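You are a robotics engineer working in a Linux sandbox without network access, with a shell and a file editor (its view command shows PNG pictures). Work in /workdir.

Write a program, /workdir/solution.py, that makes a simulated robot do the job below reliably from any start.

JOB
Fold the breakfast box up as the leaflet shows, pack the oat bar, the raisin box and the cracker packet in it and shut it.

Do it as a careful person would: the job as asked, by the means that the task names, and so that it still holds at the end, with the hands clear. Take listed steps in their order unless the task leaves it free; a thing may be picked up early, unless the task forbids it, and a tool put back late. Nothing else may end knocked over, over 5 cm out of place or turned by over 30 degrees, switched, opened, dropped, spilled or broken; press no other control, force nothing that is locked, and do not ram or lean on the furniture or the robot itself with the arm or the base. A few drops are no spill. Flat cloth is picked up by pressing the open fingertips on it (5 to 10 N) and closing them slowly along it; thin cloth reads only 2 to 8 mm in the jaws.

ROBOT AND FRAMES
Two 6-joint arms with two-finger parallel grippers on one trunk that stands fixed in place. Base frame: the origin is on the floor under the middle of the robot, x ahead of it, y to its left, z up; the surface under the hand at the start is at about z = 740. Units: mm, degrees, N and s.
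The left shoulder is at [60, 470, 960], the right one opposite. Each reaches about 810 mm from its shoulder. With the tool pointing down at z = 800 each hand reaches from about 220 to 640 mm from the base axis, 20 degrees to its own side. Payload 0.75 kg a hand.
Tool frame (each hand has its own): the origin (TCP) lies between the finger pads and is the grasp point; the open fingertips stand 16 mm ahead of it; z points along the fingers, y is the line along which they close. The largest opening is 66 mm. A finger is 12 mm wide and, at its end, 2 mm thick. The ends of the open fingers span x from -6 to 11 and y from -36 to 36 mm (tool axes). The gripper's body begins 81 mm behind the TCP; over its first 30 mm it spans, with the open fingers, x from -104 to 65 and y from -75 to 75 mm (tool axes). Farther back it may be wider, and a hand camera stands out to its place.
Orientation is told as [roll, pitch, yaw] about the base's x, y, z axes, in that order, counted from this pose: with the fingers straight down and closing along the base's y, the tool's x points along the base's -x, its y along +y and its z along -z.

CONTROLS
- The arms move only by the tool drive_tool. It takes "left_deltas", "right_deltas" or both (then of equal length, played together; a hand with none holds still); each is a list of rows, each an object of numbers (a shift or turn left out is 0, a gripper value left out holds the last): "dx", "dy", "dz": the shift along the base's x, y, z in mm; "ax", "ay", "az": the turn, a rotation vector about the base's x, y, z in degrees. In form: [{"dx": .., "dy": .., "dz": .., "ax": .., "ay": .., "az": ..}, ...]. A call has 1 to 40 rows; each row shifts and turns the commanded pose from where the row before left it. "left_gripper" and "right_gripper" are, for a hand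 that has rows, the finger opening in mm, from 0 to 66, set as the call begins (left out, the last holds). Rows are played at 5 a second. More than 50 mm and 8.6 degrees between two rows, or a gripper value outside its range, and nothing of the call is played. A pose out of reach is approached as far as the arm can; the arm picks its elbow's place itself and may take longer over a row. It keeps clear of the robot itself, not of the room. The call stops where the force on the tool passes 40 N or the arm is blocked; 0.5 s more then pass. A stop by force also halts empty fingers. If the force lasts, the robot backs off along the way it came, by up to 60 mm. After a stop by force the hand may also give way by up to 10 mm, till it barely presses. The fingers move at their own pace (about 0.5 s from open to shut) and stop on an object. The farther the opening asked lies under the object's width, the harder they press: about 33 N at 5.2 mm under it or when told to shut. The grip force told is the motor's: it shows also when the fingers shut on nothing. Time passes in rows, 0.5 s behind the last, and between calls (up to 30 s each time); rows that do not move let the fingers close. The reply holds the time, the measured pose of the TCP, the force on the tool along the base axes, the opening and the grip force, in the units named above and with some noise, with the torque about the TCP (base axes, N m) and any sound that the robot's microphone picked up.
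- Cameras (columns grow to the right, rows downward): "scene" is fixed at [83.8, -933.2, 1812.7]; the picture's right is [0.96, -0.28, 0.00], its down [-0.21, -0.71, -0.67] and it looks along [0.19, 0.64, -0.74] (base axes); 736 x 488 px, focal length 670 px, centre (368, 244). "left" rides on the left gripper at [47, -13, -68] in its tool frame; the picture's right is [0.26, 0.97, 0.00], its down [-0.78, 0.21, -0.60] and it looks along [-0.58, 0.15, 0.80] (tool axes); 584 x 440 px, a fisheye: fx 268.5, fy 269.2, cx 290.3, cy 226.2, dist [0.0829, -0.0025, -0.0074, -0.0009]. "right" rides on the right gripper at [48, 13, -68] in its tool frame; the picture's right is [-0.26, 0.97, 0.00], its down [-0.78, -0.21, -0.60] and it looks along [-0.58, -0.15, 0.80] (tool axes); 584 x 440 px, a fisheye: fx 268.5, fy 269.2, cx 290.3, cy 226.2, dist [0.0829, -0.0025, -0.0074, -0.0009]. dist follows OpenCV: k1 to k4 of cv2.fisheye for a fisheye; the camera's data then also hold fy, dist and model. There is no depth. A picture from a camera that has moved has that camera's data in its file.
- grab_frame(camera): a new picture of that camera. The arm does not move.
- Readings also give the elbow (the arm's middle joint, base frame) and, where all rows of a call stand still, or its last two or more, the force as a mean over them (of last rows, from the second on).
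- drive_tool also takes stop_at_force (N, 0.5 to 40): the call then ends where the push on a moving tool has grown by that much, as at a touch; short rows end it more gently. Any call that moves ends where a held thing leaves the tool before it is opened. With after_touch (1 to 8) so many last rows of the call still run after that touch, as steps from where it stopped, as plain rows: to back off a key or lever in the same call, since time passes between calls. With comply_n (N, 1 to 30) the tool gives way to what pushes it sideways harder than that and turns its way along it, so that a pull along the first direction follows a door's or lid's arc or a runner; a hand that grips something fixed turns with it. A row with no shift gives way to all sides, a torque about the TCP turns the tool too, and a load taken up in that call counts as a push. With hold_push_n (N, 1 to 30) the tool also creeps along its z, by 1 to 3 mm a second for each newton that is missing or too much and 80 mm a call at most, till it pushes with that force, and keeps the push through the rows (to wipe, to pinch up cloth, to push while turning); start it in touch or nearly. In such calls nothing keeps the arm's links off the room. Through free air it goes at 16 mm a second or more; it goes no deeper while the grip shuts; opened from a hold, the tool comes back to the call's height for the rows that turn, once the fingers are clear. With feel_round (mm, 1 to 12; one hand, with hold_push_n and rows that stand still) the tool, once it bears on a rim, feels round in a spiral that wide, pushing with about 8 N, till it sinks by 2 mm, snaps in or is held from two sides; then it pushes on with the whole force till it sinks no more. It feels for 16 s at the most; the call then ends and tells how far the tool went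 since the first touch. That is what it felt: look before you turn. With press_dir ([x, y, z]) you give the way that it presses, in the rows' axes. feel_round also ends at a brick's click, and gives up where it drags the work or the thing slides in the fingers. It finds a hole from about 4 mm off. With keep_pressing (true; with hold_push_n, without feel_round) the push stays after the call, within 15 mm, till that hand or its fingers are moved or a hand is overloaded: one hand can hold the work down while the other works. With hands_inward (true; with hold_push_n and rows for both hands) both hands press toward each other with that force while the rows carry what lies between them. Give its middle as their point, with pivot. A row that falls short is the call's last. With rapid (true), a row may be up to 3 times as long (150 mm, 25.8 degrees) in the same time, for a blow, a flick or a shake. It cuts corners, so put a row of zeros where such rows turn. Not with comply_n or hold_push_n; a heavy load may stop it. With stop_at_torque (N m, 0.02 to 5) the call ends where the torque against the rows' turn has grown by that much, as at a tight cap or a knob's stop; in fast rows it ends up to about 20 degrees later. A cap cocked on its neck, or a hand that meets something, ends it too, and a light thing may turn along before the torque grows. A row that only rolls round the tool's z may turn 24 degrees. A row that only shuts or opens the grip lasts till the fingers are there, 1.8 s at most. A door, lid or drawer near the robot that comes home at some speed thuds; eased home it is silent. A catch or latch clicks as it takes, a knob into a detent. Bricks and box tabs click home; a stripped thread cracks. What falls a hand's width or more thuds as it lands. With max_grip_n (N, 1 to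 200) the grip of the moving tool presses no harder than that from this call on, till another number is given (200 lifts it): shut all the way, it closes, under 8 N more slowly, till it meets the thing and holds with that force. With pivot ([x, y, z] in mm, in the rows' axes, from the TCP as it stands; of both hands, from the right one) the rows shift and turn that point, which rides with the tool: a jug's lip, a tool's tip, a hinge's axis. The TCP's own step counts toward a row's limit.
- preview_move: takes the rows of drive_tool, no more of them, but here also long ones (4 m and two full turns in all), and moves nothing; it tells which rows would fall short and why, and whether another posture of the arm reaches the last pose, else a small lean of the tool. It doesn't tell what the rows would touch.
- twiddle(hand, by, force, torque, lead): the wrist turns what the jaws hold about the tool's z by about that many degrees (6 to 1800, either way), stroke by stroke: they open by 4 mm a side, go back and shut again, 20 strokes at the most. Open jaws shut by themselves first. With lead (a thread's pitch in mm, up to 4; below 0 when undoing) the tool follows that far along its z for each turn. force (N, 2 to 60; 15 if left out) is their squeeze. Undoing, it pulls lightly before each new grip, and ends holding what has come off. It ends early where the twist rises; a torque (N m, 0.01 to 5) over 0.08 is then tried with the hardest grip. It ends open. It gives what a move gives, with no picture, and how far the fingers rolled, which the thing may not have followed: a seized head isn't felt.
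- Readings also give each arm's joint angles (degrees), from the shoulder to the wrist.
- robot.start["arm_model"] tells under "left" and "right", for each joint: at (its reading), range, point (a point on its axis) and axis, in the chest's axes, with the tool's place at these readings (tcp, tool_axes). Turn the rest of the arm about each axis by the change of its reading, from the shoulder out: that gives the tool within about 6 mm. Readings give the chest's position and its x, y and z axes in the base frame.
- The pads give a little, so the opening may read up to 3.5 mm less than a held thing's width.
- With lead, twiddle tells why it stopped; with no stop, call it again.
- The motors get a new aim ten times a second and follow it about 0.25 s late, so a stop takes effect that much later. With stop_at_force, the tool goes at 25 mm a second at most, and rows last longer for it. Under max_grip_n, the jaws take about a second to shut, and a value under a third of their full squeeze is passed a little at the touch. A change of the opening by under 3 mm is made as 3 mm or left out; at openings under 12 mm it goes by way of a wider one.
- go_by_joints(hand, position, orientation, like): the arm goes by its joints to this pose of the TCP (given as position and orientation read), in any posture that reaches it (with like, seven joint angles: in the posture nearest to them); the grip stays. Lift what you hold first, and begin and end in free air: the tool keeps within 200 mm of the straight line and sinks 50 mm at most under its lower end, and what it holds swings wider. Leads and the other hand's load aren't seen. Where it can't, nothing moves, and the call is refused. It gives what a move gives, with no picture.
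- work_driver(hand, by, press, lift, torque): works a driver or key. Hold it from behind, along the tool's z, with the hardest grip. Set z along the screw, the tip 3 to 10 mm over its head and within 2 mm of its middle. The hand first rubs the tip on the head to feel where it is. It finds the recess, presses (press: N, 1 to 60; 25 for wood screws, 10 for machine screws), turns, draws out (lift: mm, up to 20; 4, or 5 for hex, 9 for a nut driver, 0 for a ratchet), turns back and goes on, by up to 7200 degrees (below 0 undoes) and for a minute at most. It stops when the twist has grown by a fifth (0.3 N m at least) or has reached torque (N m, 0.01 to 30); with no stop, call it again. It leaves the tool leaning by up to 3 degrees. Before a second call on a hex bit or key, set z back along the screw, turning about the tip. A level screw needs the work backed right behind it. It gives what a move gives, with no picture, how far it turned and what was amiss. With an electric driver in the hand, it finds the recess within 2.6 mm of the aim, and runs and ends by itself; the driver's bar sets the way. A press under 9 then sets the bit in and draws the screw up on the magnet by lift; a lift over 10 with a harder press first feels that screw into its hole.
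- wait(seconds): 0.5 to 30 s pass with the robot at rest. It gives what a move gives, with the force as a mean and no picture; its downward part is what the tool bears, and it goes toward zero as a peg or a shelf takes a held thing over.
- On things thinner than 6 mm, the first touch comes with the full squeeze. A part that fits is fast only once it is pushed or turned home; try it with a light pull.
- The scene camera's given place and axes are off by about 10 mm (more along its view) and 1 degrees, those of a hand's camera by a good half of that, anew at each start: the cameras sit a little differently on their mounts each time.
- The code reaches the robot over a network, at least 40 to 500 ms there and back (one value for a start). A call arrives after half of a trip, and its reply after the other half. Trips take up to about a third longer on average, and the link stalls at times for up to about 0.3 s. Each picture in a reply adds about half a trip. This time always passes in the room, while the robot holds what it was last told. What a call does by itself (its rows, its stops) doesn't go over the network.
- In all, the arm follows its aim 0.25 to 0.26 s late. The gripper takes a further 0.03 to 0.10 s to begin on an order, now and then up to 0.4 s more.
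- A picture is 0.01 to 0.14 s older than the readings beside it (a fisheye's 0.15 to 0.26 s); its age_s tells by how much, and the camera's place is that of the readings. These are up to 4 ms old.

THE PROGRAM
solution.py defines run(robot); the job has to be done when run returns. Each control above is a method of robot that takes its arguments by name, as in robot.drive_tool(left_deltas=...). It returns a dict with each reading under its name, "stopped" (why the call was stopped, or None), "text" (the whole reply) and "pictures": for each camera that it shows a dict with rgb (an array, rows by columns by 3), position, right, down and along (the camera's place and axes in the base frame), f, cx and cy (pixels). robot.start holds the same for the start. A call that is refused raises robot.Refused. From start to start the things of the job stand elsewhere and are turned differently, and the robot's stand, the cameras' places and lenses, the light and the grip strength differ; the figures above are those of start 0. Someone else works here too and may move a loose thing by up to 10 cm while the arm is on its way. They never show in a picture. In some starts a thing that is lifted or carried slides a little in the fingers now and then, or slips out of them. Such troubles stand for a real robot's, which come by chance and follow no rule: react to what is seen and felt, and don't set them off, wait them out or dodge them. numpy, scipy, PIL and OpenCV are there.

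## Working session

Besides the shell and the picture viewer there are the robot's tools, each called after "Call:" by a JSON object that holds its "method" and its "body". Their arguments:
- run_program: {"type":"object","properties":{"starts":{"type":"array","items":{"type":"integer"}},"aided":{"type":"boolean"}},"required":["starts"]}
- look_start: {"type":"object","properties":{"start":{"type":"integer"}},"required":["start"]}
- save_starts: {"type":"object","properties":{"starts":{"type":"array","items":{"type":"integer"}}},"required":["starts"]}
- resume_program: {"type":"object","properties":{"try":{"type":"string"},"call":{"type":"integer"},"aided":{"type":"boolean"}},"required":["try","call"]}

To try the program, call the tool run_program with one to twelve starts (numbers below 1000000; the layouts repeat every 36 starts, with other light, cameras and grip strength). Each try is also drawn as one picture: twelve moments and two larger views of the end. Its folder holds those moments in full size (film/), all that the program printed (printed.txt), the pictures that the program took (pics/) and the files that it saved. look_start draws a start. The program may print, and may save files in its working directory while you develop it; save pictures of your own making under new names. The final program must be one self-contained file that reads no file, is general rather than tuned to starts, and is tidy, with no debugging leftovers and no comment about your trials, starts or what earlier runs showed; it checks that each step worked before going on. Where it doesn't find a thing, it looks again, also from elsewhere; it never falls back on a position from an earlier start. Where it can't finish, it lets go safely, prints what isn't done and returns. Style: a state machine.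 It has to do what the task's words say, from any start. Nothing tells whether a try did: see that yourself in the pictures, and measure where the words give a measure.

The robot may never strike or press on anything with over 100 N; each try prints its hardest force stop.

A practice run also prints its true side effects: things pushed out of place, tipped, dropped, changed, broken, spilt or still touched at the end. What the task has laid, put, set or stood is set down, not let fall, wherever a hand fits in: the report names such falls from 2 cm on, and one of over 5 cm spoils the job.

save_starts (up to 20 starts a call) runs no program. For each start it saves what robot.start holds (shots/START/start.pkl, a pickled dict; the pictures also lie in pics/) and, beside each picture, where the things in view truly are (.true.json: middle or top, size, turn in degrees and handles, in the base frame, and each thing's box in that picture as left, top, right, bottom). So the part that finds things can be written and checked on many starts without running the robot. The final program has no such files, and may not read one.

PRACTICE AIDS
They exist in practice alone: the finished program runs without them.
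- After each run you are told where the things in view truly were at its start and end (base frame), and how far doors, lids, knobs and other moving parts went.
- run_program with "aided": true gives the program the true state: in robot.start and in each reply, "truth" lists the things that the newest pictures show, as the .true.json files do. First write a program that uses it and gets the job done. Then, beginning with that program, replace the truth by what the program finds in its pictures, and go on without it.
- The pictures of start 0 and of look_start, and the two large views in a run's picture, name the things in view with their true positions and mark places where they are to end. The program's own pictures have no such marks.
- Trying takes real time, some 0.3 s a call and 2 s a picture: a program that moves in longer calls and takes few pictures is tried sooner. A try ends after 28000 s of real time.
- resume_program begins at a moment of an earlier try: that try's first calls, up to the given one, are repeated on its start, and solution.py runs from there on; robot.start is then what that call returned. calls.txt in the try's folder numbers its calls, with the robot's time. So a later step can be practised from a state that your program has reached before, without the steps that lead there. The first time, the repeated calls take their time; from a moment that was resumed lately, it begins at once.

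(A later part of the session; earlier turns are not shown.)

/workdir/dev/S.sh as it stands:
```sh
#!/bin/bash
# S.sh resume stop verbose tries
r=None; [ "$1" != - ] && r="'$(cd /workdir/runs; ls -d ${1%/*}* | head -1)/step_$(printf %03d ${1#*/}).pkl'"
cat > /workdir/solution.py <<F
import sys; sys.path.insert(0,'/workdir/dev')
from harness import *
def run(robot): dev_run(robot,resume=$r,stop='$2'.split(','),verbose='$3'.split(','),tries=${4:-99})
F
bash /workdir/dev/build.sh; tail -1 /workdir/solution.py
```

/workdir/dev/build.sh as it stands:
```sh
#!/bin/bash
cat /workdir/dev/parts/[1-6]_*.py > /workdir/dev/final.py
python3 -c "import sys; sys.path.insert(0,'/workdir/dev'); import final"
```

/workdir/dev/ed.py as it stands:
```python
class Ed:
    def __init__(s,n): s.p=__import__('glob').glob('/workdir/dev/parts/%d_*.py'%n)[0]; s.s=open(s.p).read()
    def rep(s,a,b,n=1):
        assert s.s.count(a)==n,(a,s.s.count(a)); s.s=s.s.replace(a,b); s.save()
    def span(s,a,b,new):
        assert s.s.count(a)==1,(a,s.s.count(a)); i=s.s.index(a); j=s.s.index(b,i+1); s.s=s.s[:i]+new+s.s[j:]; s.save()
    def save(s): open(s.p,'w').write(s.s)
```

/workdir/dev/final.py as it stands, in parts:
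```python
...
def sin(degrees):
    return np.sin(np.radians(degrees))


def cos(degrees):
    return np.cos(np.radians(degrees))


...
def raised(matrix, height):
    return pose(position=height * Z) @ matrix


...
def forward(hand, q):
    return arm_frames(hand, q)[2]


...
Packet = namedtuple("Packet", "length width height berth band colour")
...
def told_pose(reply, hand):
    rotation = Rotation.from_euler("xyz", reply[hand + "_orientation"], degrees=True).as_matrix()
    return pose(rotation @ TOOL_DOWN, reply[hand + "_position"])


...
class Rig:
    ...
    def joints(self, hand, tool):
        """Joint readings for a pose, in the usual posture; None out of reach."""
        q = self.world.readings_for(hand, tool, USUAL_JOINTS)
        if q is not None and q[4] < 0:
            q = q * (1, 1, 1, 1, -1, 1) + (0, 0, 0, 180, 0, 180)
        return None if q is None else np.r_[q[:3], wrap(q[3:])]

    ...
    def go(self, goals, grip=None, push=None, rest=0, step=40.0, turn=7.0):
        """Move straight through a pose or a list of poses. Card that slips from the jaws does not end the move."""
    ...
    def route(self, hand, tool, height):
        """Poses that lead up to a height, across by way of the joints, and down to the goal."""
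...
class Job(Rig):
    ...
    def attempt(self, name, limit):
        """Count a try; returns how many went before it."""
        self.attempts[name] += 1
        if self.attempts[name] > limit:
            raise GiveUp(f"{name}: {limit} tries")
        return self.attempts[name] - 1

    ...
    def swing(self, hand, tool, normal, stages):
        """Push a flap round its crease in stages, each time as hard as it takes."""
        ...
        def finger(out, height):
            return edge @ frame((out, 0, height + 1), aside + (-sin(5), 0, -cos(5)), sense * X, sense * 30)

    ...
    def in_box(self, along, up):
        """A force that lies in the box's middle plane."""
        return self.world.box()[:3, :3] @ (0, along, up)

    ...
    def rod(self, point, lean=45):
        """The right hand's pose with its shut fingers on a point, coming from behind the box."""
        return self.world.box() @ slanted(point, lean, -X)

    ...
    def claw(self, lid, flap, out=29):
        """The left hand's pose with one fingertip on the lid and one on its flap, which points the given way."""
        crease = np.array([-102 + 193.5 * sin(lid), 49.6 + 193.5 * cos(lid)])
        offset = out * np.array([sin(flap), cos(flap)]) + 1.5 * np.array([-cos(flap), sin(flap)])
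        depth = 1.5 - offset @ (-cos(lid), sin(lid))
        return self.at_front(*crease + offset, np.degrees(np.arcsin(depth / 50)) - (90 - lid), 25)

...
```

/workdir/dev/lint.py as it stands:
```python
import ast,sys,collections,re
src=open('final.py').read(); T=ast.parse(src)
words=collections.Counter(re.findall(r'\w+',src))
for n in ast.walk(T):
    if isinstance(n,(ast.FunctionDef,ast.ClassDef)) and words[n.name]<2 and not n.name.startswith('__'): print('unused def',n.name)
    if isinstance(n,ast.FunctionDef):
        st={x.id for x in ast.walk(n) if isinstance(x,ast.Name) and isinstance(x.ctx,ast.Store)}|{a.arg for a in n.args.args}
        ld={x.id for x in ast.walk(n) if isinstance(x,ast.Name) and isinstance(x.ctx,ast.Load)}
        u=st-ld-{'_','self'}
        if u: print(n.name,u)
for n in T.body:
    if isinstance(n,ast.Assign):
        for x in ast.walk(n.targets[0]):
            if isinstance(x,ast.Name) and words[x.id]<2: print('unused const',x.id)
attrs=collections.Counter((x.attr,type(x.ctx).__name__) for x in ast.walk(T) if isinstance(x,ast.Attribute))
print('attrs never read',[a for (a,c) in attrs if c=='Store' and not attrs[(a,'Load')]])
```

```bash
cd /workdir; cat dev/parts/3_vis.py; cat dev/harness.py
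```

```text
# ---------------------------------------------------------------- pictures

MOUNT = {hand: pose(Rotation.from_matrix([[-0.257 * s, -0.776, -0.577],
                                          [0.966, -0.206 * s, -0.153 * s],
                                          [0.0, -0.597, 0.802]]).as_matrix(), (47.3, 11.8 * s, -68.3))
         for hand, s in SIDE.items()}
# The table's near edge may lie anywhere in this range of x.
NEAR_STRIP = np.arange(240, 321, 5)


class Picture:
    """A hand camera's picture, with its lens, its colours and the arm's joint readings."""

    def __init__(self, data, hand, joints, opening):
        self.hand, self.joints = hand, joints
        self.focal = np.array([data["f"], data.get("fy", data["f"])], float)
        self.centre = np.array([data["cx"], data["cy"]], float)
        self.dist = data["dist"]
        smooth = cv2.GaussianBlur(np.asarray(data["rgb"], np.float32), (0, 0), 0.8)
        self.size = np.array(smooth.shape[1::-1])
        self.light = smooth.mean(2)
        bright = np.percentile(self.light, 90)
        self.dark = 0.27 * bright
        red, yellow = np.moveaxis(np.log((smooth[..., :2] + 4) / (smooth[..., 1:] + 4)), 2, 0)
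        # The glossy roots of the fingers are not dark, so they are told by where they lie.
        fingers = self.on_plane(MOUNT[hand], 0, TIP[0])
        self.gripper = (fingers[..., 2] < 2) & (abs(fingers[..., 1]) > opening / 2 - 6)
        table = (self.light > 2 * self.dark) & (abs(red) < 0.4) & (yellow > -0.25) & ~self.gripper
        table &= red + yellow < np.percentile((red + yellow)[table], 4) + 0.2
        self.red, self.yellow = red - np.median(red[table]), yellow - np.median(yellow[table])
        tint = self.red + self.yellow
        self.brown = tint - 0.26 * np.maximum(0, np.log(bright / (self.light + 4)))
        coloured = np.any([packet.colour(self.red, self.yellow) > 2 for packet in PACKETS.values()], 0)
        self.hidden = (self.light < self.dark) & (tint < 0.55) | (self.light < 9) | self.gripper
        self.hidden |= cv2.dilate(coloured.astype(np.uint8), np.ones((5, 5))) > 0
        shade = np.log(self.light + 6)
        # The room's floor has nearly the card's colour, but it is paler.
        pale = shade - np.median(shade[table]) - 1.5 * (tint - 0.5)
        off_table = self.on_plane(forward(hand, joints) @ MOUNT[hand], 2, TABLE)[..., 0] < NEAR_STRIP[-1]
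        most = np.where(off_table, np.clip((-0.17 - pale) / 0.12, -0.3, 1), 1)
        self.tan, self.card = (halved(np.clip((self.brown - 0.23) / 0.12, -1, top) * ~self.hidden) for top in (1, most))
        slope = np.hypot(cv2.Sobel(shade, -1, 1, 0), cv2.Sobel(shade, -1, 0, 1)) / 8
        near_hidden = cv2.dilate(self.hidden.astype(np.uint8), np.ones((5, 5))) > 0
        self.lines = cv2.GaussianBlur((np.minimum(slope / 0.08, 1) - 0.4) * ~near_hidden, (0, 0), 1.2)

    def on_plane(self, camera, axis, level):
        """For each pixel, the point where its ray comes down on a plane across this axis."""
        columns, rows = self.size
        ways = self.rays(np.mgrid[2:columns:4, 2:rows:4].T) @ camera[:3, :3].T
        points = camera[:3, 3] + ways * (level - camera[axis, 3]) / np.minimum(ways[..., [axis]], -1e-3)
        return cv2.resize(points, (columns, rows), interpolation=cv2.INTER_NEAREST)

    def discount_floor(self, camera, edge):
        """Count everything tan as card, save what is seen beyond a table's edge at this x."""
        beyond = halved(self.on_plane(camera, 2, TABLE)[..., 0]) < edge
        self.card = np.where(beyond, np.minimum(self.tan, 0), self.tan)

    def bend(self, angle):
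        k, square = self.dist, angle ** 2
        return 1 + square * (k[0] + square * (k[1] + square * (k[2] + square * k[3])))

    def project(self, points):
        """Pixels of points given in the camera's frame."""
        radius = np.hypot(points[..., 0], points[..., 1]) + 1e-9
        angle = np.minimum(np.arctan2(radius, points[..., 2]), 1.5)
        return points[..., :2] * (angle * self.bend(angle) / radius)[..., None] * self.focal + self.centre

    def rays(self, pixels):
        """Unit rays through pixels, in the camera's frame."""
        flat = (np.asarray(pixels, float) - self.centre) / self.focal
        angle = bent = np.linalg.norm(flat, axis=-1) + 1e-9
        for _ in range(8):
            angle = bent / self.bend(angle)
        return np.concatenate([flat * (np.sin(angle) / bent)[..., None], np.cos(angle)[..., None]], -1)


def halved(image):
    return cv2.resize(image.astype(np.float32), None, fx=0.5, fy=0.5, interpolation=cv2.INTER_AREA)


def sample(image, pixels, outside=0.0):
    pixels = pixels.astype(np.float32)
    return cv2.remap(image.astype(np.float32), pixels[..., 0], pixels[..., 1], cv2.INTER_LINEAR,
                     borderMode=cv2.BORDER_CONSTANT, borderValue=outside)


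def bare_table(picture, camera, box_poses):
    """For each x of the near strip, how many more points beside the box show the table's top than the floor."""
    grid = np.stack(np.broadcast_arrays(NEAR_STRIP[:, None], np.arange(-100, 360, 10), TABLE), -1)
    pixels = picture.project(apply(inverse(camera), grid))
    beside = np.isinf(first_hit(box_poses, camera[:3, 3], grid.reshape(-1, 3))).reshape(len(grid), -1)
    return (np.sign(0.2 - sample(picture.brown, pixels)) * beside * (sample(picture.hidden, pixels, 1.0) < 0.5)).sum(1)


def covered(evidence, outlines):
    """Sum of the evidence that lies under any of the outlines."""
    canvas = np.zeros(evidence.shape, np.uint8)
    for outline in outlines:
        cv2.fillPoly(canvas, [np.round(outline * 16).astype(np.int32)], 1, shift=4)
    return cv2.mean(evidence, canvas)[0] * cv2.countNonZero(canvas)


def card_covered(picture, points):
    """How well the box's outline, given in the camera's frame, covers the card in the picture."""
    return covered(picture.card, np.split(picture.project(points) / 2 - 0.25, OUTLINE_STARTS))


def rim_shown(picture, camera, angles, name):
    """How well lines in the picture follow the raised edges of a panel, for a camera in the box frame."""
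    poses, index = panel_poses(angles), NAMES.index(name)
    points = apply(poses[index], RIM_POINT[RIM_PANEL == index] + Z * CARD / 2)
    seen = (points[:, 2] > 15) & (first_hit(poses, camera[:3, 3], points) > 0.98)
    lines = sample(picture.lines, picture.project(apply(inverse(camera), points))[None])[0]
    # The rim of a panel that is seen edge-on cannot be told from its crease.
    face_on = abs(unit(points.mean(0) - camera[:3, 3]) @ poses[index][:3, 2])
    return float(np.minimum(lines, 2 * face_on) @ seen)


def silhouette(picture, camera, angles):
    """Rim points that a camera in the box frame sees against the table: panel, point, pixel, outward normal."""
    poses = panel_poses(angles)
    each, eye, to_camera = poses[RIM_PANEL], camera[:3, 3], inverse(camera)
    out, face = np.einsum("nij,nj->ni", each[:, :3, :3], RIM_OUT), each[:, :3, 2]
    to_eye = eye - carry(each, RIM_POINT + Z * CARD / 2)
    distance = np.linalg.norm(to_eye, axis=1)
    upper = ((to_eye * face).sum(1) > 0) != ((to_eye * out).sum(1) > 0)
    points = RIM_POINT + np.outer(upper, Z * CARD)
    place = carry(each, points)
    pixels = picture.project(apply(to_camera, place))
    along = picture.project(apply(to_camera, place + np.cross(face, out))) - pixels
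    normals = np.stack([along[:, 1], -along[:, 0]], 1) / (np.linalg.norm(along, axis=1)[:, None] + 1e-9)
    within = picture.project(apply(to_camera, carry(each, RIM_POINT - 3 * RIM_OUT + Z * CARD / 2)))
    normals *= np.sign(((pixels - within) * normals).sum(1))[:, None]
    keep = (pixels > 6).all(1) & (pixels < picture.size - 6).all(1) & (apply(to_camera, place)[:, 2] > 20)
    keep &= first_hit(poses, eye, place) > 1 - 4.0 / distance
    for offset in (5.0, 2.0):
        keep &= np.isinf(first_hit(poses, eye, eye + picture.rays(pixels + offset * normals) @ camera[:3, :3].T))
    return RIM_PANEL[keep], points[keep], pixels[keep], normals[keep]


def find_edges(picture, camera, angles, reach, panels):
    """Match the silhouette of these panels in the picture: panel, point, found pixel, normal."""
    seen = silhouette(picture, camera, angles)
    wanted = np.isin(seen[0], [NAMES.index(name) for name in panels])
    panel, points, pixels, normals = (part[wanted] for part in seen)
    if not len(panel):
        return panel, points, pixels, normals
    steps = np.arange(-reach - 4, reach + 4.01, 0.5)
    line = pixels[:, None] + steps[None, :, None] * normals[:, None]
    clear = cv2.dilate(sample(picture.hidden, line, 1.0), np.ones((1, 17))) < 0.5
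    kernel = np.array([[1, 1, 1, 1, 1, 0.5, 0, -0.5, -1, -1, -1, -1, -1]], np.float32) / 5.5
    fall = cv2.filter2D(sample(np.minimum(picture.brown, 0.7), line), -1, kernel)
    rise = -cv2.filter2D(np.log(sample(picture.light, line) + 4), -1, kernel)
    score = np.where(clear & (fall > 0.08), fall + 0.3 * np.clip(rise, -0.2, 0.8), 0)
    score[:, :8] = score[:, -8:] = 0
    best = np.argmax(score * (1 - 0.4 * (steps / (reach + 4)) ** 2), 1).clip(1, len(steps) - 2)
    before, peak, after = (score[np.arange(len(best)), best + k] for k in (-1, 0, 1))
    good = (peak > 0.15) & (before > 0) & (after > 0)
    shift = steps[best] + 0.5 * np.clip(0.5 * (before - after) / np.minimum(before - 2 * peak + after, -1e-4), -1, 1)
    return panel[good], points[good], (pixels + shift[:, None] * normals)[good], normals[good]


def edge_errors(picture, camera, angles, edges):
    panel, points, pixels, normals = edges
    seen = picture.project(apply(inverse(camera), carry(panel_poses(angles)[panel], points)))
    return ((seen - pixels) * normals).sum(1)


# ---------------------------------------------------------------- the packets
# A packet's berth lies in the box frame. Along one long side its print has a plain band, white (1) or dark (-1).
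# Its colour is told from log(red / green) and log(green / blue): 1 and more where a pixel has some of it.

Packet = namedtuple("Packet", "length width height berth band colour")
PACKETS = {
    "oat bar": Packet(105, 36, 20, (0, -52, 0), 1, lambda red, yellow: np.minimum(-red / 0.15, yellow / 0.06)),
    "cracker packet": Packet(85, 50, 20, (-31, 30, 90), -1, lambda red, yellow: np.minimum.reduce(
        [(yellow - 2.6 * red) / 0.25, yellow / 0.35, (red + 0.2) / 0.05])),
    "raisin box": Packet(62, 42, 19, (38, 25, 90), 1, lambda red, yellow: np.minimum(red / 0.05, -yellow / 0.17)),
}
PLAIN_BAND = 0.21


def coloured_faces(packet, eye):
    """Outlines of the packet's coloured faces that an eye in the packet's frame sees."""
    x, y, z = packet.length / 2, packet.width / 2, packet.height
    band, near_x, near_y = y - PLAIN_BAND * packet.width, np.copysign(x, eye[0]), np.copysign(y, eye[1])
    faces = [[(-x, -y, z), (x, -y, z), (x, band, z), (-x, band, z)]]
    if abs(eye[0]) > x:
        faces.append([(near_x, -y, 0), (near_x, y, 0), (near_x, y, z), (near_x, -y, z)])
    if abs(eye[1]) > y:
        faces.append([(-x, near_y, 0), (x, near_y, 0), (x, near_y, z), (-x, near_y, z)])
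    return np.linspace(faces, np.roll(faces, -1, 1), 3, endpoint=False, axis=2).reshape(len(faces), -1, 3)


def print_shown(picture, camera, packet, place):
    """How much the picture looks like the packet's plain band and its large lettering where those would lie."""
    points = [[(along * packet.length, across * packet.width, packet.height) for along in np.linspace(-0.3, 0.3, 40)]
              for across in (0.41, 0.12 * packet.band, 0.2 * packet.band)]
    shade = np.log(6 + sample(picture.light, picture.project(apply(inverse(camera) @ on_table(*place), points)), 100.0))
    return packet.band * np.median(shade[0]) + 3 * shade[1:].std(1).mean()


def find_packet(picture, camera, packet):
    """The packet's place on the table and how well it fits there (1 at best, 0 if it is not seen)."""
    colour = packet.colour(picture.red, picture.yellow) * (picture.light > 10) * ~picture.gripper
    mask = cv2.morphologyEx((colour > 1).astype(np.uint8), cv2.MORPH_OPEN, np.ones((2, 2)))
    mask = cv2.morphologyEx(mask, cv2.MORPH_CLOSE, np.ones((3, 3)))
    unknown = picture.gripper | (picture.light < 0.5 * picture.dark)
    evidence = np.where(mask, 1, np.where(unknown, -0.2, -0.7)).astype(np.float32)
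    joined, found = cv2.dilate(mask, np.ones((9, 9))), []
    for contour in cv2.findContours(joined, cv2.RETR_EXTERNAL, cv2.CHAIN_APPROX_SIMPLE)[0]:
        blob = cv2.drawContours(np.zeros_like(mask), [contour], 0, 1, -1) * mask > 0
        if (colour[blob] > 2).sum() < 60:
            continue
        rays = picture.rays(hull(np.argwhere(blob)[:, ::-1])) @ camera[:3, :3].T
        if rays[:, 2].max() > -0.3:
            continue
        flat = camera[:2, 3] + rays[:, :2] * ((TABLE + packet.height / 2 - camera[2, 3]) / rays[:, 2:])
        middle, sides, yaw = cv2.minAreaRect(flat.astype(np.float32))
        if not 0.4 < sides[0] * sides[1] / (packet.length * packet.width) < 3:
            continue

        def score(place):
            seen_from = inverse(on_table(*place)) @ camera
            faces = coloured_faces(packet, seen_from[:3, 3])
            return covered(evidence, picture.project(apply(inverse(seen_from), faces))) / blob.sum()

        fits = [climb(score, (*middle, yaw + turn), (4, 4, 8), 3) for turn in (0, 90, 180, 270)]
        found.append(max(fits, key=lambda fit: fit[1] + 0.15 * print_shown(picture, camera, packet, fit[0])))
    return max(found, key=lambda entry: entry[1], default=(None, 0.0))


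import sys,pickle,copy,time,traceback,json,os
sys.path.insert(0,'/workdir/dev')
import final
from final import *
TN={'far side':'left side','near side':'right side','far front ear':'left front ear','near front ear':'right front ear','far back ear':'left back ear','near back ear':'right back ear','front':'front wall','top':'wall top','inner':'inner wall','back':'back wall','lid':'lid','far wing':'left lid wing','near wing':'right lid wing','tuck':'lid flap'}
SH={k:''.join(w[0] for w in k.split()) if ' ' in k else k for k in TN}
def fmt(a): return '['+' '.join('%.0f'%v if abs(v)>=20 else '%.1f'%v for v in np.ravel(a))+']'
class Proxy:
    def __init__(s,robot): s.robot=robot; s.start=robot.start; s.Refused=robot.Refused; s.n=0; s.truth={}; s.f=open('log.txt','w'); s.t=robot.start['time_s']; s.take(robot.start)
    def take(s,r):
        for t in r.get('truth',[]): s.truth[t['name']]=dict(t,n=s.n)
        s.t=r.get('time_s',s.t)
    def say(s,*a): print(*[fmt(v) if isinstance(v,np.ndarray) else v for v in a],file=s.f,flush=True)
    def __getattr__(s,k):
        def call(**kw):
            r=getattr(s.robot,k)(**kw); s.n+=1; s.take(r)
            if k=='drive_tool':
                if r['stopped']: s.say('   STOP',s.n,r['stopped'][:150])
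                for l in r['text'].split('\n'):
                    if l.startswith('heard') or 'short' in l: s.say('   TEXT',s.n,l[:200])
            if k=='preview_move' and 'short' in r['text']: s.say('   PREVIEW',r['text'][:200].replace('\n','|'))
            return r
        return call
def true_place(T):
    b=T['breakfast box']; ref={'front wall':(0,125.7),'back wall':(0,-125.7),'left side':(120.65,0),'right side':(-120.65,0),'inner wall':(0,180),'lid':(0,-246.4)}
    A=[(0,0)];B=[b['centre'][:2]]
    for k,v in ref.items():
        t=T.get('breakfast box '+k)
        if t and t['n']==b['n'] and t['centre'][2]<743 and abs(t['now'])<2: A.append(v);B.append(t['centre'][:2])
    if len(A)<3: return np.r_[b['centre'][:2],wrap(b['yaw']-180)]
    A=np.array(A)@[1,1j];B=np.array(B)@[1,1j]
    z=((B-B.mean())*np.conj(A-A.mean())).sum(); z/=abs(z); c=B.mean()-z*A.mean()
    return np.array([c.real,c.imag,np.degrees(np.angle(z))])
class Dev(Job):
    verbose=()
    def say(s,*a): s.robot.say(*a)
    def picture(s,hand):
        data=s.robot.grab_frame(camera=hand)['pictures'][hand]; p=Picture(data,hand,s.arms[hand].q,s.arms[hand].width); data['width']=s.arms[hand].width; data['edge']=s.table_edge()
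        if s.table_edge(): p.discount_floor(s.world.camera(p),s.table_edge()+5)
        p.file=os.getcwd()+'/im_%03d.pkl'%s.robot.n; pickle.dump((data,hand,p.joints,s.world,dict(s.robot.truth)),open(p.file,'wb')); return p
    def true_angles(s): return {k:s.robot.truth['breakfast box '+v]['now'] for k,v in TN.items() if 'breakfast box '+v in s.robot.truth}
    def report(s,tag):
        T=s.robot.truth
        if 'breakfast box' not in T: return s.say(tag,s.robot.n,s.world.place(),getattr(s.world,'fit',''),*['%s %.0f'%(SH[k],v) for k,v in s.world.angles().items() if abs(v)>1])
        tp=true_place(T); ta=s.true_angles(); out=[]
        for k,v in s.world.angles().items():
            t=ta.get(k)
            if t is not None and (abs(v-t)>3 or (k in s.changed and abs(t)>1)): out.append('%s %.0f/%s'%(SH[k],v,t if T['breakfast box '+TN[k]]['n']>=s.robot.n-1 else '(%s)'%t))
        s.say(tag,s.robot.n,'t%d'%s.robot.t,s.world.place(),'err',s.world.place()-tp,'tilt%d'%T['breakfast box']['tilt'] if T['breakfast box']['tilt'] else '','%d/%d'%tuple(getattr(s.world,'fit',(0,0))),*out)
    def survey(s):
        was=s.fresh; s.changed=list(s.doubts)
        try: super().survey()
        finally:
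            if not was: s.report('  survey')
    def survey_blank(s):
        s.changed=[]; super().survey_blank(); s.report('  blank')
    def note_packets(s,p):
        pickle.dump((s.world,p.file,p.hand,p.joints,dict(s.robot.truth)),open('pk_%03d.pkl'%s.robot.n,'wb'))
        seen=super().note_packets(p); T=s.robot.truth
        s.say('  packets',s.robot.n,*['%s %s%s'%(n[:3],fmt(s.packets[n].round()),'e'+fmt(np.r_[s.packets[n][:2]-T[n]['centre'][:2],wrap(s.packets[n][2]-T[n]['yaw'],180)]) if n in T else '') for n in seen])
        return seen
    def go(s,goals,*a,**kw):
        super().go(goals,*a,**kw)
        fr=sys._getframe(1); 
        while fr.f_code.co_name in('glide','travel','swing','insist','press','drag','pin_lid','bear'): fr=fr.f_back
        if fr.f_code.co_name in s.verbose:
            B=s.world.box(); ta=s.true_angles(); out=[]
            for h in goals: out+=[h[0],apply(inverse(B)@s.at(h),TIP),'e',B[:3,:3].T@gap(s.goal[h],s.at(h))[:3],'F',(B[:3,:3].T@s.arms[h].force).round().astype(int).tolist(),'w%.0f'%s.arms[h].width]
            b=s.robot.truth.get('breakfast box')
            s.say('    %s:%d'%(fr.f_code.co_name,fr.f_lineno-fr.f_code.co_firstlineno),s.robot.n,*out,*['%s=%s'%(SH[k],ta.get(k)) for k in s.doubts],*(b['centre'][:2] if b else ''))
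    def jaws(s,hand,*a,**kw):
        super().jaws(hand,*a,**kw); fr=sys._getframe(1)
        if fr.f_code.co_name in s.verbose: ta=s.true_angles(); s.say('    jaws',s.robot.n,'w%.1f'%s.arms[hand].width,'g%.0f'%s.reply[hand+'_gripper_force'],apply(inverse(s.world.box())@s.at(hand),TIP),*['%s=%s'%(SH[k],ta.get(k)) for k in s.doubts])
    def step(s):
        d={k:v for k,v in s.__dict__.items() if k not in('robot','reply')}
        pickle.dump((d,s.robot.n,s.robot.truth),open('step_%03d.pkl'%s.robot.n,'wb'))
        if s.state in s.stop: raise KeyboardInterrupt
        s.say(s.state.upper(),s.robot.n); super().step()
    def attempt(s,name,limit): return super().attempt(name,min(limit,s.limit if name.startswith('setback') else s.tries))
for name in ('drag_blank','move_box','nudge_packet','move_packet','nip','sweep','fold_ear','break_wall_top','lock_front','break_back_wall','raise_back_wall','fold_wing','start_wing','fold_tuck','shut_lid','let_go'):
    def wrapped(s,*a,_n=name,**k):
        s.say('  >',_n,*[v for v in a if isinstance(v,(str,list))]); return getattr(Job,_n)(s,*a,**k)
    setattr(Dev,name,wrapped)
_obs=World.observe
def observe(w,pictures,doubts=None,panels=NAMES):
    J=CUR[0]; before=copy.deepcopy(w); ok=_obs(w,pictures,doubts,panels)
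    pickle.dump((before,[(p.file,p.hand,p.joints) for p in pictures],doubts,panels,dict(J.robot.truth),w),open('obs_%03d.pkl'%J.robot.n,'wb'))
    if not ok or J.state in('find_box','lay_out') and 'cal' in J.verbose: J.changed=[]; J.report('  observe %s'%ok)
    return ok
CUR=[None]
def dev_run(robot,resume=None,stop=(),verbose=(),limit=3,tries=99,before=None):
    P=Proxy(robot); J=Dev(P); CUR[0]=J; World.observe=observe; J.changed=[]
    final.print=lambda *a: (P.say('PRINT',*a),print(*a))
    if resume:
        d,P.n,T=pickle.load(open('/workdir/runs/'+resume,'rb')); J.__dict__.update(d); P.truth=T; J.table_seen=d.get('table_seen',J.table_seen)
        if J.state in list(STEPS)[6:]: [J.world.set_crease(k,v,0.05) for k,v in LOCKED_FRONT.items()]
    J.stop,J.verbose,J.limit,J.tries=stop,verbose,limit,tries
    try:
        if before: before(J)
        J.run()
    except KeyboardInterrupt: pass
    except Exception: P.say(traceback.format_exc()[-900:])
    P.say('END',P.n,'t',P.t)
```

```bash
cd /workdir; cat dev/parts/1_geo.py; cat dev/parts/2_box.py; awk 'length>120 {print FILENAME":"FNR": "length}' dev/parts/*.py
```

```text
"""Folds the breakfast box as its leaflet shows, packs the three packets and shuts the lid.

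The hand cameras fit a model of the box to their pictures. One estimate holds the box's place, its
crease angles and the errors of both arms. The job is a state machine: each state looks at the
estimate, acts if its step is not yet done, and has the result measured before it hands on.
Units are mm, degrees and N.
"""
import re
from collections import Counter, namedtuple

import cv2
import numpy as np
from scipy.spatial.transform import Rotation

TABLE = 740.0
CARD = 3.0
X, Y, Z = np.eye(3)
HANDS = ("left", "right")
OTHER = {"left": "right", "right": "left"}


class Setback(Exception):
    """A move did not go as planned: the hands withdraw and the state begins again."""


class GiveUp(Exception):
    """A step has failed too often."""


# ---------------------------------------------------------------- geometry

def sin(degrees):
    return np.sin(np.radians(degrees))


def cos(degrees):
    return np.cos(np.radians(degrees))


def bearing(vector):
    return np.degrees(np.arctan2(vector[1], vector[0]))


def wrap(degrees, period=360.0):
    return (degrees + period / 2) % period - period / 2


def unit(vector):
    return np.asarray(vector, float) / np.linalg.norm(vector)


def expm(vector):
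    """Rotation matrix of a rotation vector."""
    return cv2.Rodrigues(np.radians(np.asarray(vector, float)))[0]


def logm(matrix):
    """Rotation vector of a rotation matrix."""
    return Rotation.from_matrix(matrix).as_rotvec(degrees=True)


def rot(axis, degrees):
    return expm(np.asarray(axis, float) * degrees)


def pose(rotation=np.eye(3), position=(0, 0, 0)):
    matrix = np.eye(4)
    matrix[:3, :3] = rotation
    matrix[:3, 3] = position
    return matrix


def inverse(matrix):
    return pose(matrix[:3, :3].T, -matrix[:3, :3].T @ matrix[:3, 3])


def apply(matrix, points):
    return np.asarray(points, float) @ matrix[:3, :3].T + matrix[:3, 3]


def twist(six):
    """Pose of a shift and a rotation vector."""
    return pose(expm(six[3:]), six[:3])


def turn_about(point, axis, degrees):
    rotation = rot(axis, degrees)
    return pose(rotation, np.asarray(point, float) - rotation @ point)


def raised(matrix, height):
    return pose(position=height * Z) @ matrix


def on_table(x, y, yaw):
    return pose(rot(Z, yaw), (x, y, TABLE))


def gap(a, b):
    """Shift and rotation vector that lead from one pose to another."""
    return np.r_[b[:3, 3] - a[:3, 3], logm(b[:3, :3] @ a[:3, :3].T)]


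def between(a, b, step, turn):
    """Poses on the straight way from a to b, without a."""
    way = gap(a, b)
    count = max(1, int(np.ceil(max(np.linalg.norm(way[:3]) / step, np.linalg.norm(way[3:]) / turn))))
    return [pose(expm(way[3:] * share) @ a[:3, :3], a[:3, 3] + way[:3] * share)
            for share in np.arange(1, count + 1) / count]


def rectangle(place, length, width):
    corners = [(x * length / 2, y * width / 2, 0) for x, y in ((-1, -1), (1, -1), (1, 1), (-1, 1))]
    return apply(on_table(*place), corners)[:, :2]


def hull(points):
    return cv2.convexHull(np.asarray(points, np.float32))[:, 0]


def overlap(a, b):
    """Whether the convex hulls of two sets of flat points meet."""
    return cv2.intersectConvexConvex(hull(a), hull(b))[0] > 1.0


def climb(score, start, steps, halvings):
    """Pattern search for the highest score; returns the place and its score."""
    best, steps = np.array(start, float), np.array(steps, float)
    highest = score(best)
    for _ in range(halvings + 1):
        for _ in range(25):
            before = highest
            for move in np.vstack([np.diag(steps), -np.diag(steps)]):
                value = score(best + move)
                if value > highest:
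                    best, highest = best + move, value
            if highest == before:
                break
        steps /= 2
    return best, highest


# ---------------------------------------------------------------- the arms

UPPER_ARM = np.array([60.0, 0.0, 300.0])
FOREARM = 300.0
WRIST_TO_TOOL = 199.8
SIDE = {"left": -1.0, "right": 1.0}
JOINT_RANGE = np.array([[-175, 175], [-104, 70], [2, 178], [-175, 175], [-105, 126], [-175, 175]], float)
USUAL_JOINTS = np.array([45.0, 30.0, 85.0, 0.0, 60.0, 0.0])
STIFFNESS = np.array([200, 290, 230, 60, 100, 60]) * 1000 * np.radians(1) ** 2
TOOL_DOWN = np.diag([-1.0, 1.0, -1.0])
TIP = np.array([3.3, 0.0, 16.8])
OPEN = 66.0


def shoulder(hand):
    return np.array([60.0, -470.0 * SIDE[hand], 960.0])


def arm_frames(hand, q):
    """Points and axes of the six joints, and the tool's pose."""
    s = SIDE[hand]
    r0 = rot(Z, s * q[0])
    r1 = r0 @ rot(Y, q[1])
    elbow = shoulder(hand) + r1 @ UPPER_ARM
    r2 = r1 @ rot(Y, q[2])
    wrist = elbow + r2[:, 2] * FOREARM
    r3 = r2 @ rot(Z, s * q[3])
    r4 = r3 @ rot(Y, q[4])
    r5 = r4 @ rot(Z, s * q[5])
    points = np.array([shoulder(hand), shoulder(hand), elbow, wrist, wrist, wrist])
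    axes = np.array([s * Z, r0[:, 1], r1[:, 1], s * r2[:, 2], r3[:, 1], s * r4[:, 2]])
    return points, axes, pose(r5, wrist + r5[:, 2] * WRIST_TO_TOOL)


def forward(hand, q):
    return arm_frames(hand, q)[2]


def joints_for(hand, tool, near):
    """Joint angles, nearest to the given ones, for a tool pose; None out of reach."""
    s = SIDE[hand]
    wrist = tool[:3, 3] - WRIST_TO_TOOL * tool[:3, 2] - shoulder(hand)
    out, upper = np.hypot(wrist[0], wrist[1]), np.linalg.norm(UPPER_ARM)
    span = np.hypot(out, wrist[2])
    if span > upper + FOREARM - 0.5:
        return None
    bend = np.degrees(np.arccos((span ** 2 - upper ** 2 - FOREARM ** 2) / (2 * upper * FOREARM)))
    lift = np.degrees(np.arccos((span ** 2 + upper ** 2 - FOREARM ** 2) / (2 * upper * span)))
    offset = bearing(UPPER_ARM[::-2])
    q0, q1, q2 = bearing(wrist), bearing((wrist[2], out)) - lift - offset, bend + offset
    rest = (rot(Z, q0) @ rot(Y, q1 + q2)).T @ tool[:3, :3]
    q3, q4, q5 = bearing(rest[:, 2]), np.degrees(np.arccos(np.clip(rest[2, 2], -1, 1))), bearing(rest[2] * (-1, 1, 0))
    options = [np.array([s * q0, q1, q2, s * q3, q4, s * q5]),
               np.array([s * q0, q1, q2, s * q3 + 180, -q4, s * q5 + 180])]
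    for q in options:
        q[3:] = near[3:] + wrap(q[3:] - near[3:])
    return min(options, key=lambda q: np.abs(q - near).sum())


def joint_margin(q):
    return -99.0 if q is None else float(min((q - JOINT_RANGE[:, 0]).min(), (JOINT_RANGE[:, 1] - q).min()))


def weight_torques(hand, q):
    """Rough torques of gravity at shoulder and elbow, about 1 in a usual posture."""
    points, axes, tool = arm_frames(hand, q)
    masses = ((points[1] + points[2]) / 2, (points[2] + points[3]) / 2, points[3] + 90 * tool[:3, 2])
    levers = [sum(axes[j] @ np.cross(m - points[j], -Z) for m in masses[j - 1:]) for j in (1, 2)]
    return np.array([0, levers[0] / 900, levers[1] / 400, 0, 0, 0])


def frame(point, ahead, closing, finger=0.0):
    """Tool pose that points ahead and closes near the given line, its tip (at tool y = finger) on the point."""
    z = unit(ahead)
    y = unit(np.asarray(closing, float) - np.dot(closing, z) * z)
    rotation = np.column_stack([np.cross(y, z), y, z])
    return pose(rotation, np.asarray(point, float) - rotation @ (TIP + finger * Y))


def slanted(point, lean, closing, finger=0.0):
    """Tool pose whose fingers point down and, by the lean, toward +y."""
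    return frame(point, (0, sin(lean), -cos(lean)), closing, finger)


def facing(x, y, height, heading, lean, aside=0.0):
    """Tool pose over the table whose camera looks toward the heading."""
    return on_table(x, y, heading) @ frame(height * Z, (sin(lean), sin(aside), -cos(lean)), Y)


def seated(tool, width, height):
    """The pose moved up or down till the lowest corner of the fingertips is at this height."""
    corners = [(x, y, TIP[2]) for x in (-2, 8.5) for y in (-width / 2 - 2, width / 2 + 2)]
    return raised(tool, TABLE + height - apply(tool, corners)[:, 2].min())


# ---------------------------------------------------------------- the box
# Box frame: the origin lies under the middle of the floor, y points to the front wall, z up.
# "Near" parts lie at -x, toward the robot.

Panel = namedtuple("Panel", "parent point axis outline")


def box_panels():
    """Each panel with a point and the axis of its crease, and its outline in the flat blank."""
    def mirrored(half):
        return half + [(-x, y) for x, y in reversed(half)]

    panels = {
        "floor": Panel(None, (0, 0), X, mirrored([(96.5, -101.6), (96.5, 101.6)])),
        "front": Panel("floor", (0, 101.6), X, mirrored([(96.5, 101.6), (96.5, 149.7)])),
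        "top": Panel("front", (0, 149.7), X, mirrored([(93.5, 149.7), (93.5, 156.2)])),
        "inner": Panel("top", (0, 156.2), X, mirrored([(93, 156.2), (91.5, 201.5), (70, 201.5), (69, 203.8),
                                                       (37, 203.8), (36, 201.5)])),
        "back": Panel("floor", (0, -101.6), -X, mirrored([(95, -149.7), (95, -101.6)])),
        "lid": Panel("back", (0, -149.7), -X, mirrored([(91.7, -343.2), (91.7, -149.7)])),
        "tuck": Panel("lid", (0, -343.2), -X, mirrored([(74.5, -383), (86, -343.2)])),
    }
    side = [(96.5, -98.2), (144.8, -98.2), (144.8, 98.2), (96.5, 98.2)]
    front_ear = [(99, 98.2), (143.3, 98.2), (143.3, 136), (133, 156.4), (99, 156.4)]
    back_ear = [(99, -155.5), (133, -155.5), (143.3, -133), (143.3, -98.2), (99, -98.2)]
    wing = [(91.7, -337), (131.3, -322.5), (131.3, -201), (120, -180), (106, -163.5), (91.7, -157.5)]
    for end, s in ENDS.items():
        for name, parent, point, axis, outline in (("side", "floor", (s * 96.5, 0), -s * Y, side),
                                                   ("front ear", end + " side", (0, 98.2), X, front_ear),
                                                   ("back ear", end + " side", (0, -98.2), -X, back_ear),
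                                                   ("wing", "lid", (s * 91.7, 0), -s * Y, wing)):
            panels[f"{end} {name}"] = Panel(parent, point, axis, [(s * x, y) for x, y in outline][::s])
    return panels


def half_planes(outline):
    corners = hull(outline).astype(float)
    along = np.roll(corners, -1, 0) - corners
    normals = np.stack([along[:, 1], -along[:, 0]], 1) / np.linalg.norm(along, axis=1)[:, None]
    return np.column_stack([normals, (normals * corners).sum(1)])


def sides_of(name):
    corners = np.array(PANELS[name].outline, float)
    return zip(corners, np.roll(corners, -1, 0))


def outline_points(spacing=25.0):
    """Each panel's outline as a chain of points: their panel's index and their place in the blank."""
    rows = np.array([(index, *point, CARD / 2) for index, name in enumerate(NAMES) for a, b in sides_of(name)
                     for point in np.linspace(a, b, int(np.linalg.norm(b - a) / spacing) + 1, endpoint=False)])
    return rows[:, 0].astype(int), rows[:, 1:]


def rim_points(spacing=7.0):
    """Points along the panels' edges: their panel's index, their place in the blank and the outward direction."""
    rows = []
    for index, name in enumerate(NAMES):
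        for a, b in sides_of(name):
            length = np.linalg.norm(b - a)
            along, count = (b - a) / length, int((length - 3) / spacing + 0.5)
            for k in range(count):
                rows.append([index, *(a + along * (1.5 + (length - 3) * (k + 0.5) / count)), 0, along[1], -along[0], 0])
    rows = np.array(rows)
    return rows[:, 0].astype(int), rows[:, 1:4], rows[:, 4:]


ENDS = {"near": -1, "far": 1}
PANELS = box_panels()
NAMES = list(PANELS)
CREASES = NAMES[1:]
BORDERS = [half_planes(panel.outline) for panel in PANELS.values()]
OUTLINE_PANEL, OUTLINE_POINT = outline_points()
OUTLINE_STARTS = np.flatnonzero(np.diff(OUTLINE_PANEL)) + 1
RIM_PANEL, RIM_POINT, RIM_OUT = rim_points()


def panel_poses(angles):
    """Pose of each panel, from the flat blank to the box frame, in the order of NAMES."""
    poses = [np.eye(4)]
    for name in CREASES:
        panel = PANELS[name]
        fold = turn_about(np.r_[panel.point, CARD / 2], panel.axis, angles.get(name, 0.0))
        poses.append(poses[NAMES.index(panel.parent)] @ fold)
    return np.array(poses)


def carry(poses, points):
    return np.einsum("nij,nj->ni", poses[:, :3, :3], points) + poses[:, :3, 3]


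def box_outline(angles):
    return carry(panel_poses(angles)[OUTLINE_PANEL], OUTLINE_POINT)


def crease_frame(name, station):
    """Frame on a crease of the flat blank: x toward the flap's free edge, z up."""
    panel = PANELS[name]
    out = np.cross(Z, panel.axis)
    return pose(np.column_stack([out, np.cross(Z, out), Z]), np.r_[panel.point, 0] + station * abs(panel.axis))


def first_hit(poses, eye, targets):
    """Where rays from the eye first meet card, as a share of the way to their targets."""
    share = np.full(len(targets), np.inf)
    for panel, border in zip(poses, BORDERS):
        start, ends = apply(inverse(panel), eye), apply(inverse(panel), targets)
        for face in (0.0, CARD):
            rise = ends[:, 2] - start[2]
            s = (face - start[2]) / np.where(abs(rise) < 1e-9, 1e-9, rise)
            flat = start[:2] + s[:, None] * (ends[:, :2] - start[:2])
            hit = (s > 0) & (s < share) & (flat @ border[:, :2].T < border[:, 2]).all(1)
            share[hit] = s[hit]
    return share


dev/parts/6_job.py:480: 123
dev/parts/6_job.py:507: 123
dev/parts/6_job.py:641: 123
dev/parts/6_job.py:652: 124
dev/parts/6_job.py:848: 123
dev/parts/6_job.py:894: 124
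```

```bash
cd /workdir/dev; cp -r parts parts_bak_$(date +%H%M); cat > /tmp/e.py <<'EOF'
import sys; sys.path.insert(0,'/workdir/dev')
from ed import Ed
v=Ed(3)
raisin='''    "raisin box": Packet(62, 42, 19, (38, 25, 90), 1, lambda red, yellow: np.minimum(red / 0.05, -yellow / 0.17)),\n'''
v.rep(raisin,'')
v.rep('''    "cracker packet": Packet(85''',raisin+'''    "cracker packet": Packet(85''')
e=Ed(4)
e.rep('''        self.fit = (agreeing, len(errors))\n''','')
r=Ed(5)
r.rep('''        way = self.route(hand, raised(tool, 50), height)[::4] + [beyond]
        poses = [told_pose(self.reply, hand)] + [forward(hand, self.joints(hand, step)) for step in way]
''','''        way = [self.joints(hand, step) for step in self.route(hand, raised(tool, 50), height)[::4] + [beyond]]
        if any(q is None for q in way):
            return False
        poses = [told_pose(self.reply, hand)] + [forward(hand, q) for q in way]
''')
j=Ed(6)
j.rep('''        except (Setback, self.robot.Refused) as reason:
            self.attempt("setbacks''','''        except (Setback, self.robot.Refused, *FAILED_FITS) as reason:
            self.attempt("setbacks''')
j.rep('''STEPS = {"find_box"''','''# What the fitting raises when a picture shows nothing that it can use.
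FAILED_FITS = (ValueError, IndexError, cv2.error)

STEPS = {"find_box"''')
j.rep('''"""The left hand's poses for taking the packet and for setting it down, and its opening; None if there are none."""''',
      '''"""The left hand's poses for taking the packet and setting it down, and its opening; None if it cannot."""''')
j.rep('''        ends = [start + (far * cos(way), far * sin(way), 0) for far in (25, 45, 70, 100, 130) for way in range(0, 360, 15)]
''','''        ends = [start + (far * cos(way), far * sin(way), 0)
                for far in (25, 45, 70, 100, 130) for way in range(0, 360, 15)]
''')
j.rep('''            return finger((length - 9) * cos(angle) + 1.5 * sin(angle), 1.5 + (length - 9) * sin(angle) - 1.5 * cos(angle))
''','''            return finger((length - 9) * cos(angle) + 1.5 * sin(angle),
                          1.5 + (length - 9) * sin(angle) - 1.5 * cos(angle))
''')
j.rep('''        self.swing("right", tool, normal, [start] + [a for a in (35, 65, 95, 120, 140, 158) if start < a < top - 5] + [top])
''','''        stages = [angle for angle in (35, 65, 95, 120, 140, 158) if start < angle < top - 5]
        self.swing("right", tool, normal, [start, *stages, top])
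''')
j.rep('''            return self.rod((0, -343.2 - 29 * cos(angle) - 4 * sin(angle), max(1.5 + 29 * sin(angle) - 3 * cos(angle), 5)))
''','''            height = max(1.5 + 29 * sin(angle) - 3 * cos(angle), 5)
            return self.rod((0, -343.2 - 29 * cos(angle) - 4 * sin(angle), height))
''')
j.rep('''        self.go({"left": [self.claw(75, flap) for flap in (130, 150, 165, 178)]}, push={"left": self.in_box(-5, 0)}, step=8)
''','''        self.go({"left": [self.claw(75, flap) for flap in (130, 150, 165, 178)]},
                push={"left": self.in_box(-5, 0)}, step=8)
''')
EOF
python3 /tmp/e.py && bash build.sh && awk 'length>120 {print FILENAME":"FNR": "length}' final.py; python3 lint.py; bash S.sh - none none; cat C.sh
```

```text
attrs never read []
def run(robot): dev_run(robot,resume=None,stop='none'.split(','),verbose='none'.split(','),tries=99)
#!/bin/bash
# condensed logs
n=${1:-$(ls /workdir/runs | tail -1 | cut -c1-3)}
python3 - /workdir/runs/${n}_* <<'P'
import sys,re
for d in sys.argv[1:]:
    print('==',d.split('/')[-1]); out=[]
    for l in open(d+'/log.txt'):
        l=re.sub(' +',' ',l.strip())
        if l.startswith('>'):
            w=l[2:].split(); out.append('\n'*0+w[0].replace('fold_','')+''.join(':'+x[0] for x in w[1:] if x not in('right','left')))
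        elif l.startswith('survey') or l.startswith('blank'):
            m=re.search(r'^\w+ (\d+) .*err \[(.*?)\] *(tilt\d+)? *(\d+/\d+)(.*)',l)
            if not m: out.append('('+l[7:]+')'); continue
            e=[float(v) for v in m[2].split()]; s=[]
            if max(abs(e[0]),abs(e[1]))>3 or abs(e[2])>1.2: s.append('ERR[%s]'%m[2])
            if m[3]: s.append(m[3])
            for k,a,b in re.findall(r'(\w+) (-?\d+)/(-?[\d.]+)',m[5]):
                if abs(float(a)-float(b))>8: s.append('%s %s/%.0f'%(k,a,float(b)))
                elif k in('ns','fs','inner','nw','fw','tuck','front','lid') and not(k in('ns','fs') and float(b)>85 and 'ear' in ' '.join(out[-3:])): s.append('%s %.0f'%(k,float(b)))
            out.append('(%s)'%' '.join([m[1]]+s))
        elif l.startswith('STOP'): out.append('STOP%s:%s'%(l.split()[1],'left tool' if 'left the tool' in l else re.sub(r'.*\((\w)\w+ hand\).*at (\d+) N.*',r'\1\2N',l)[:40]))
        elif l.startswith('PRINT'): 
            if 'stopped in' not in l: out.append('\n  !!'+l[6:90])
        elif l.startswith('TEXT'): out.append('"'+l[5:60]+'"')
        elif l.startswith('END') or l.startswith('Trace') or 'Error' in l or l.startswith('File'): out.append(l)
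    print(' '.join(out))
P
```

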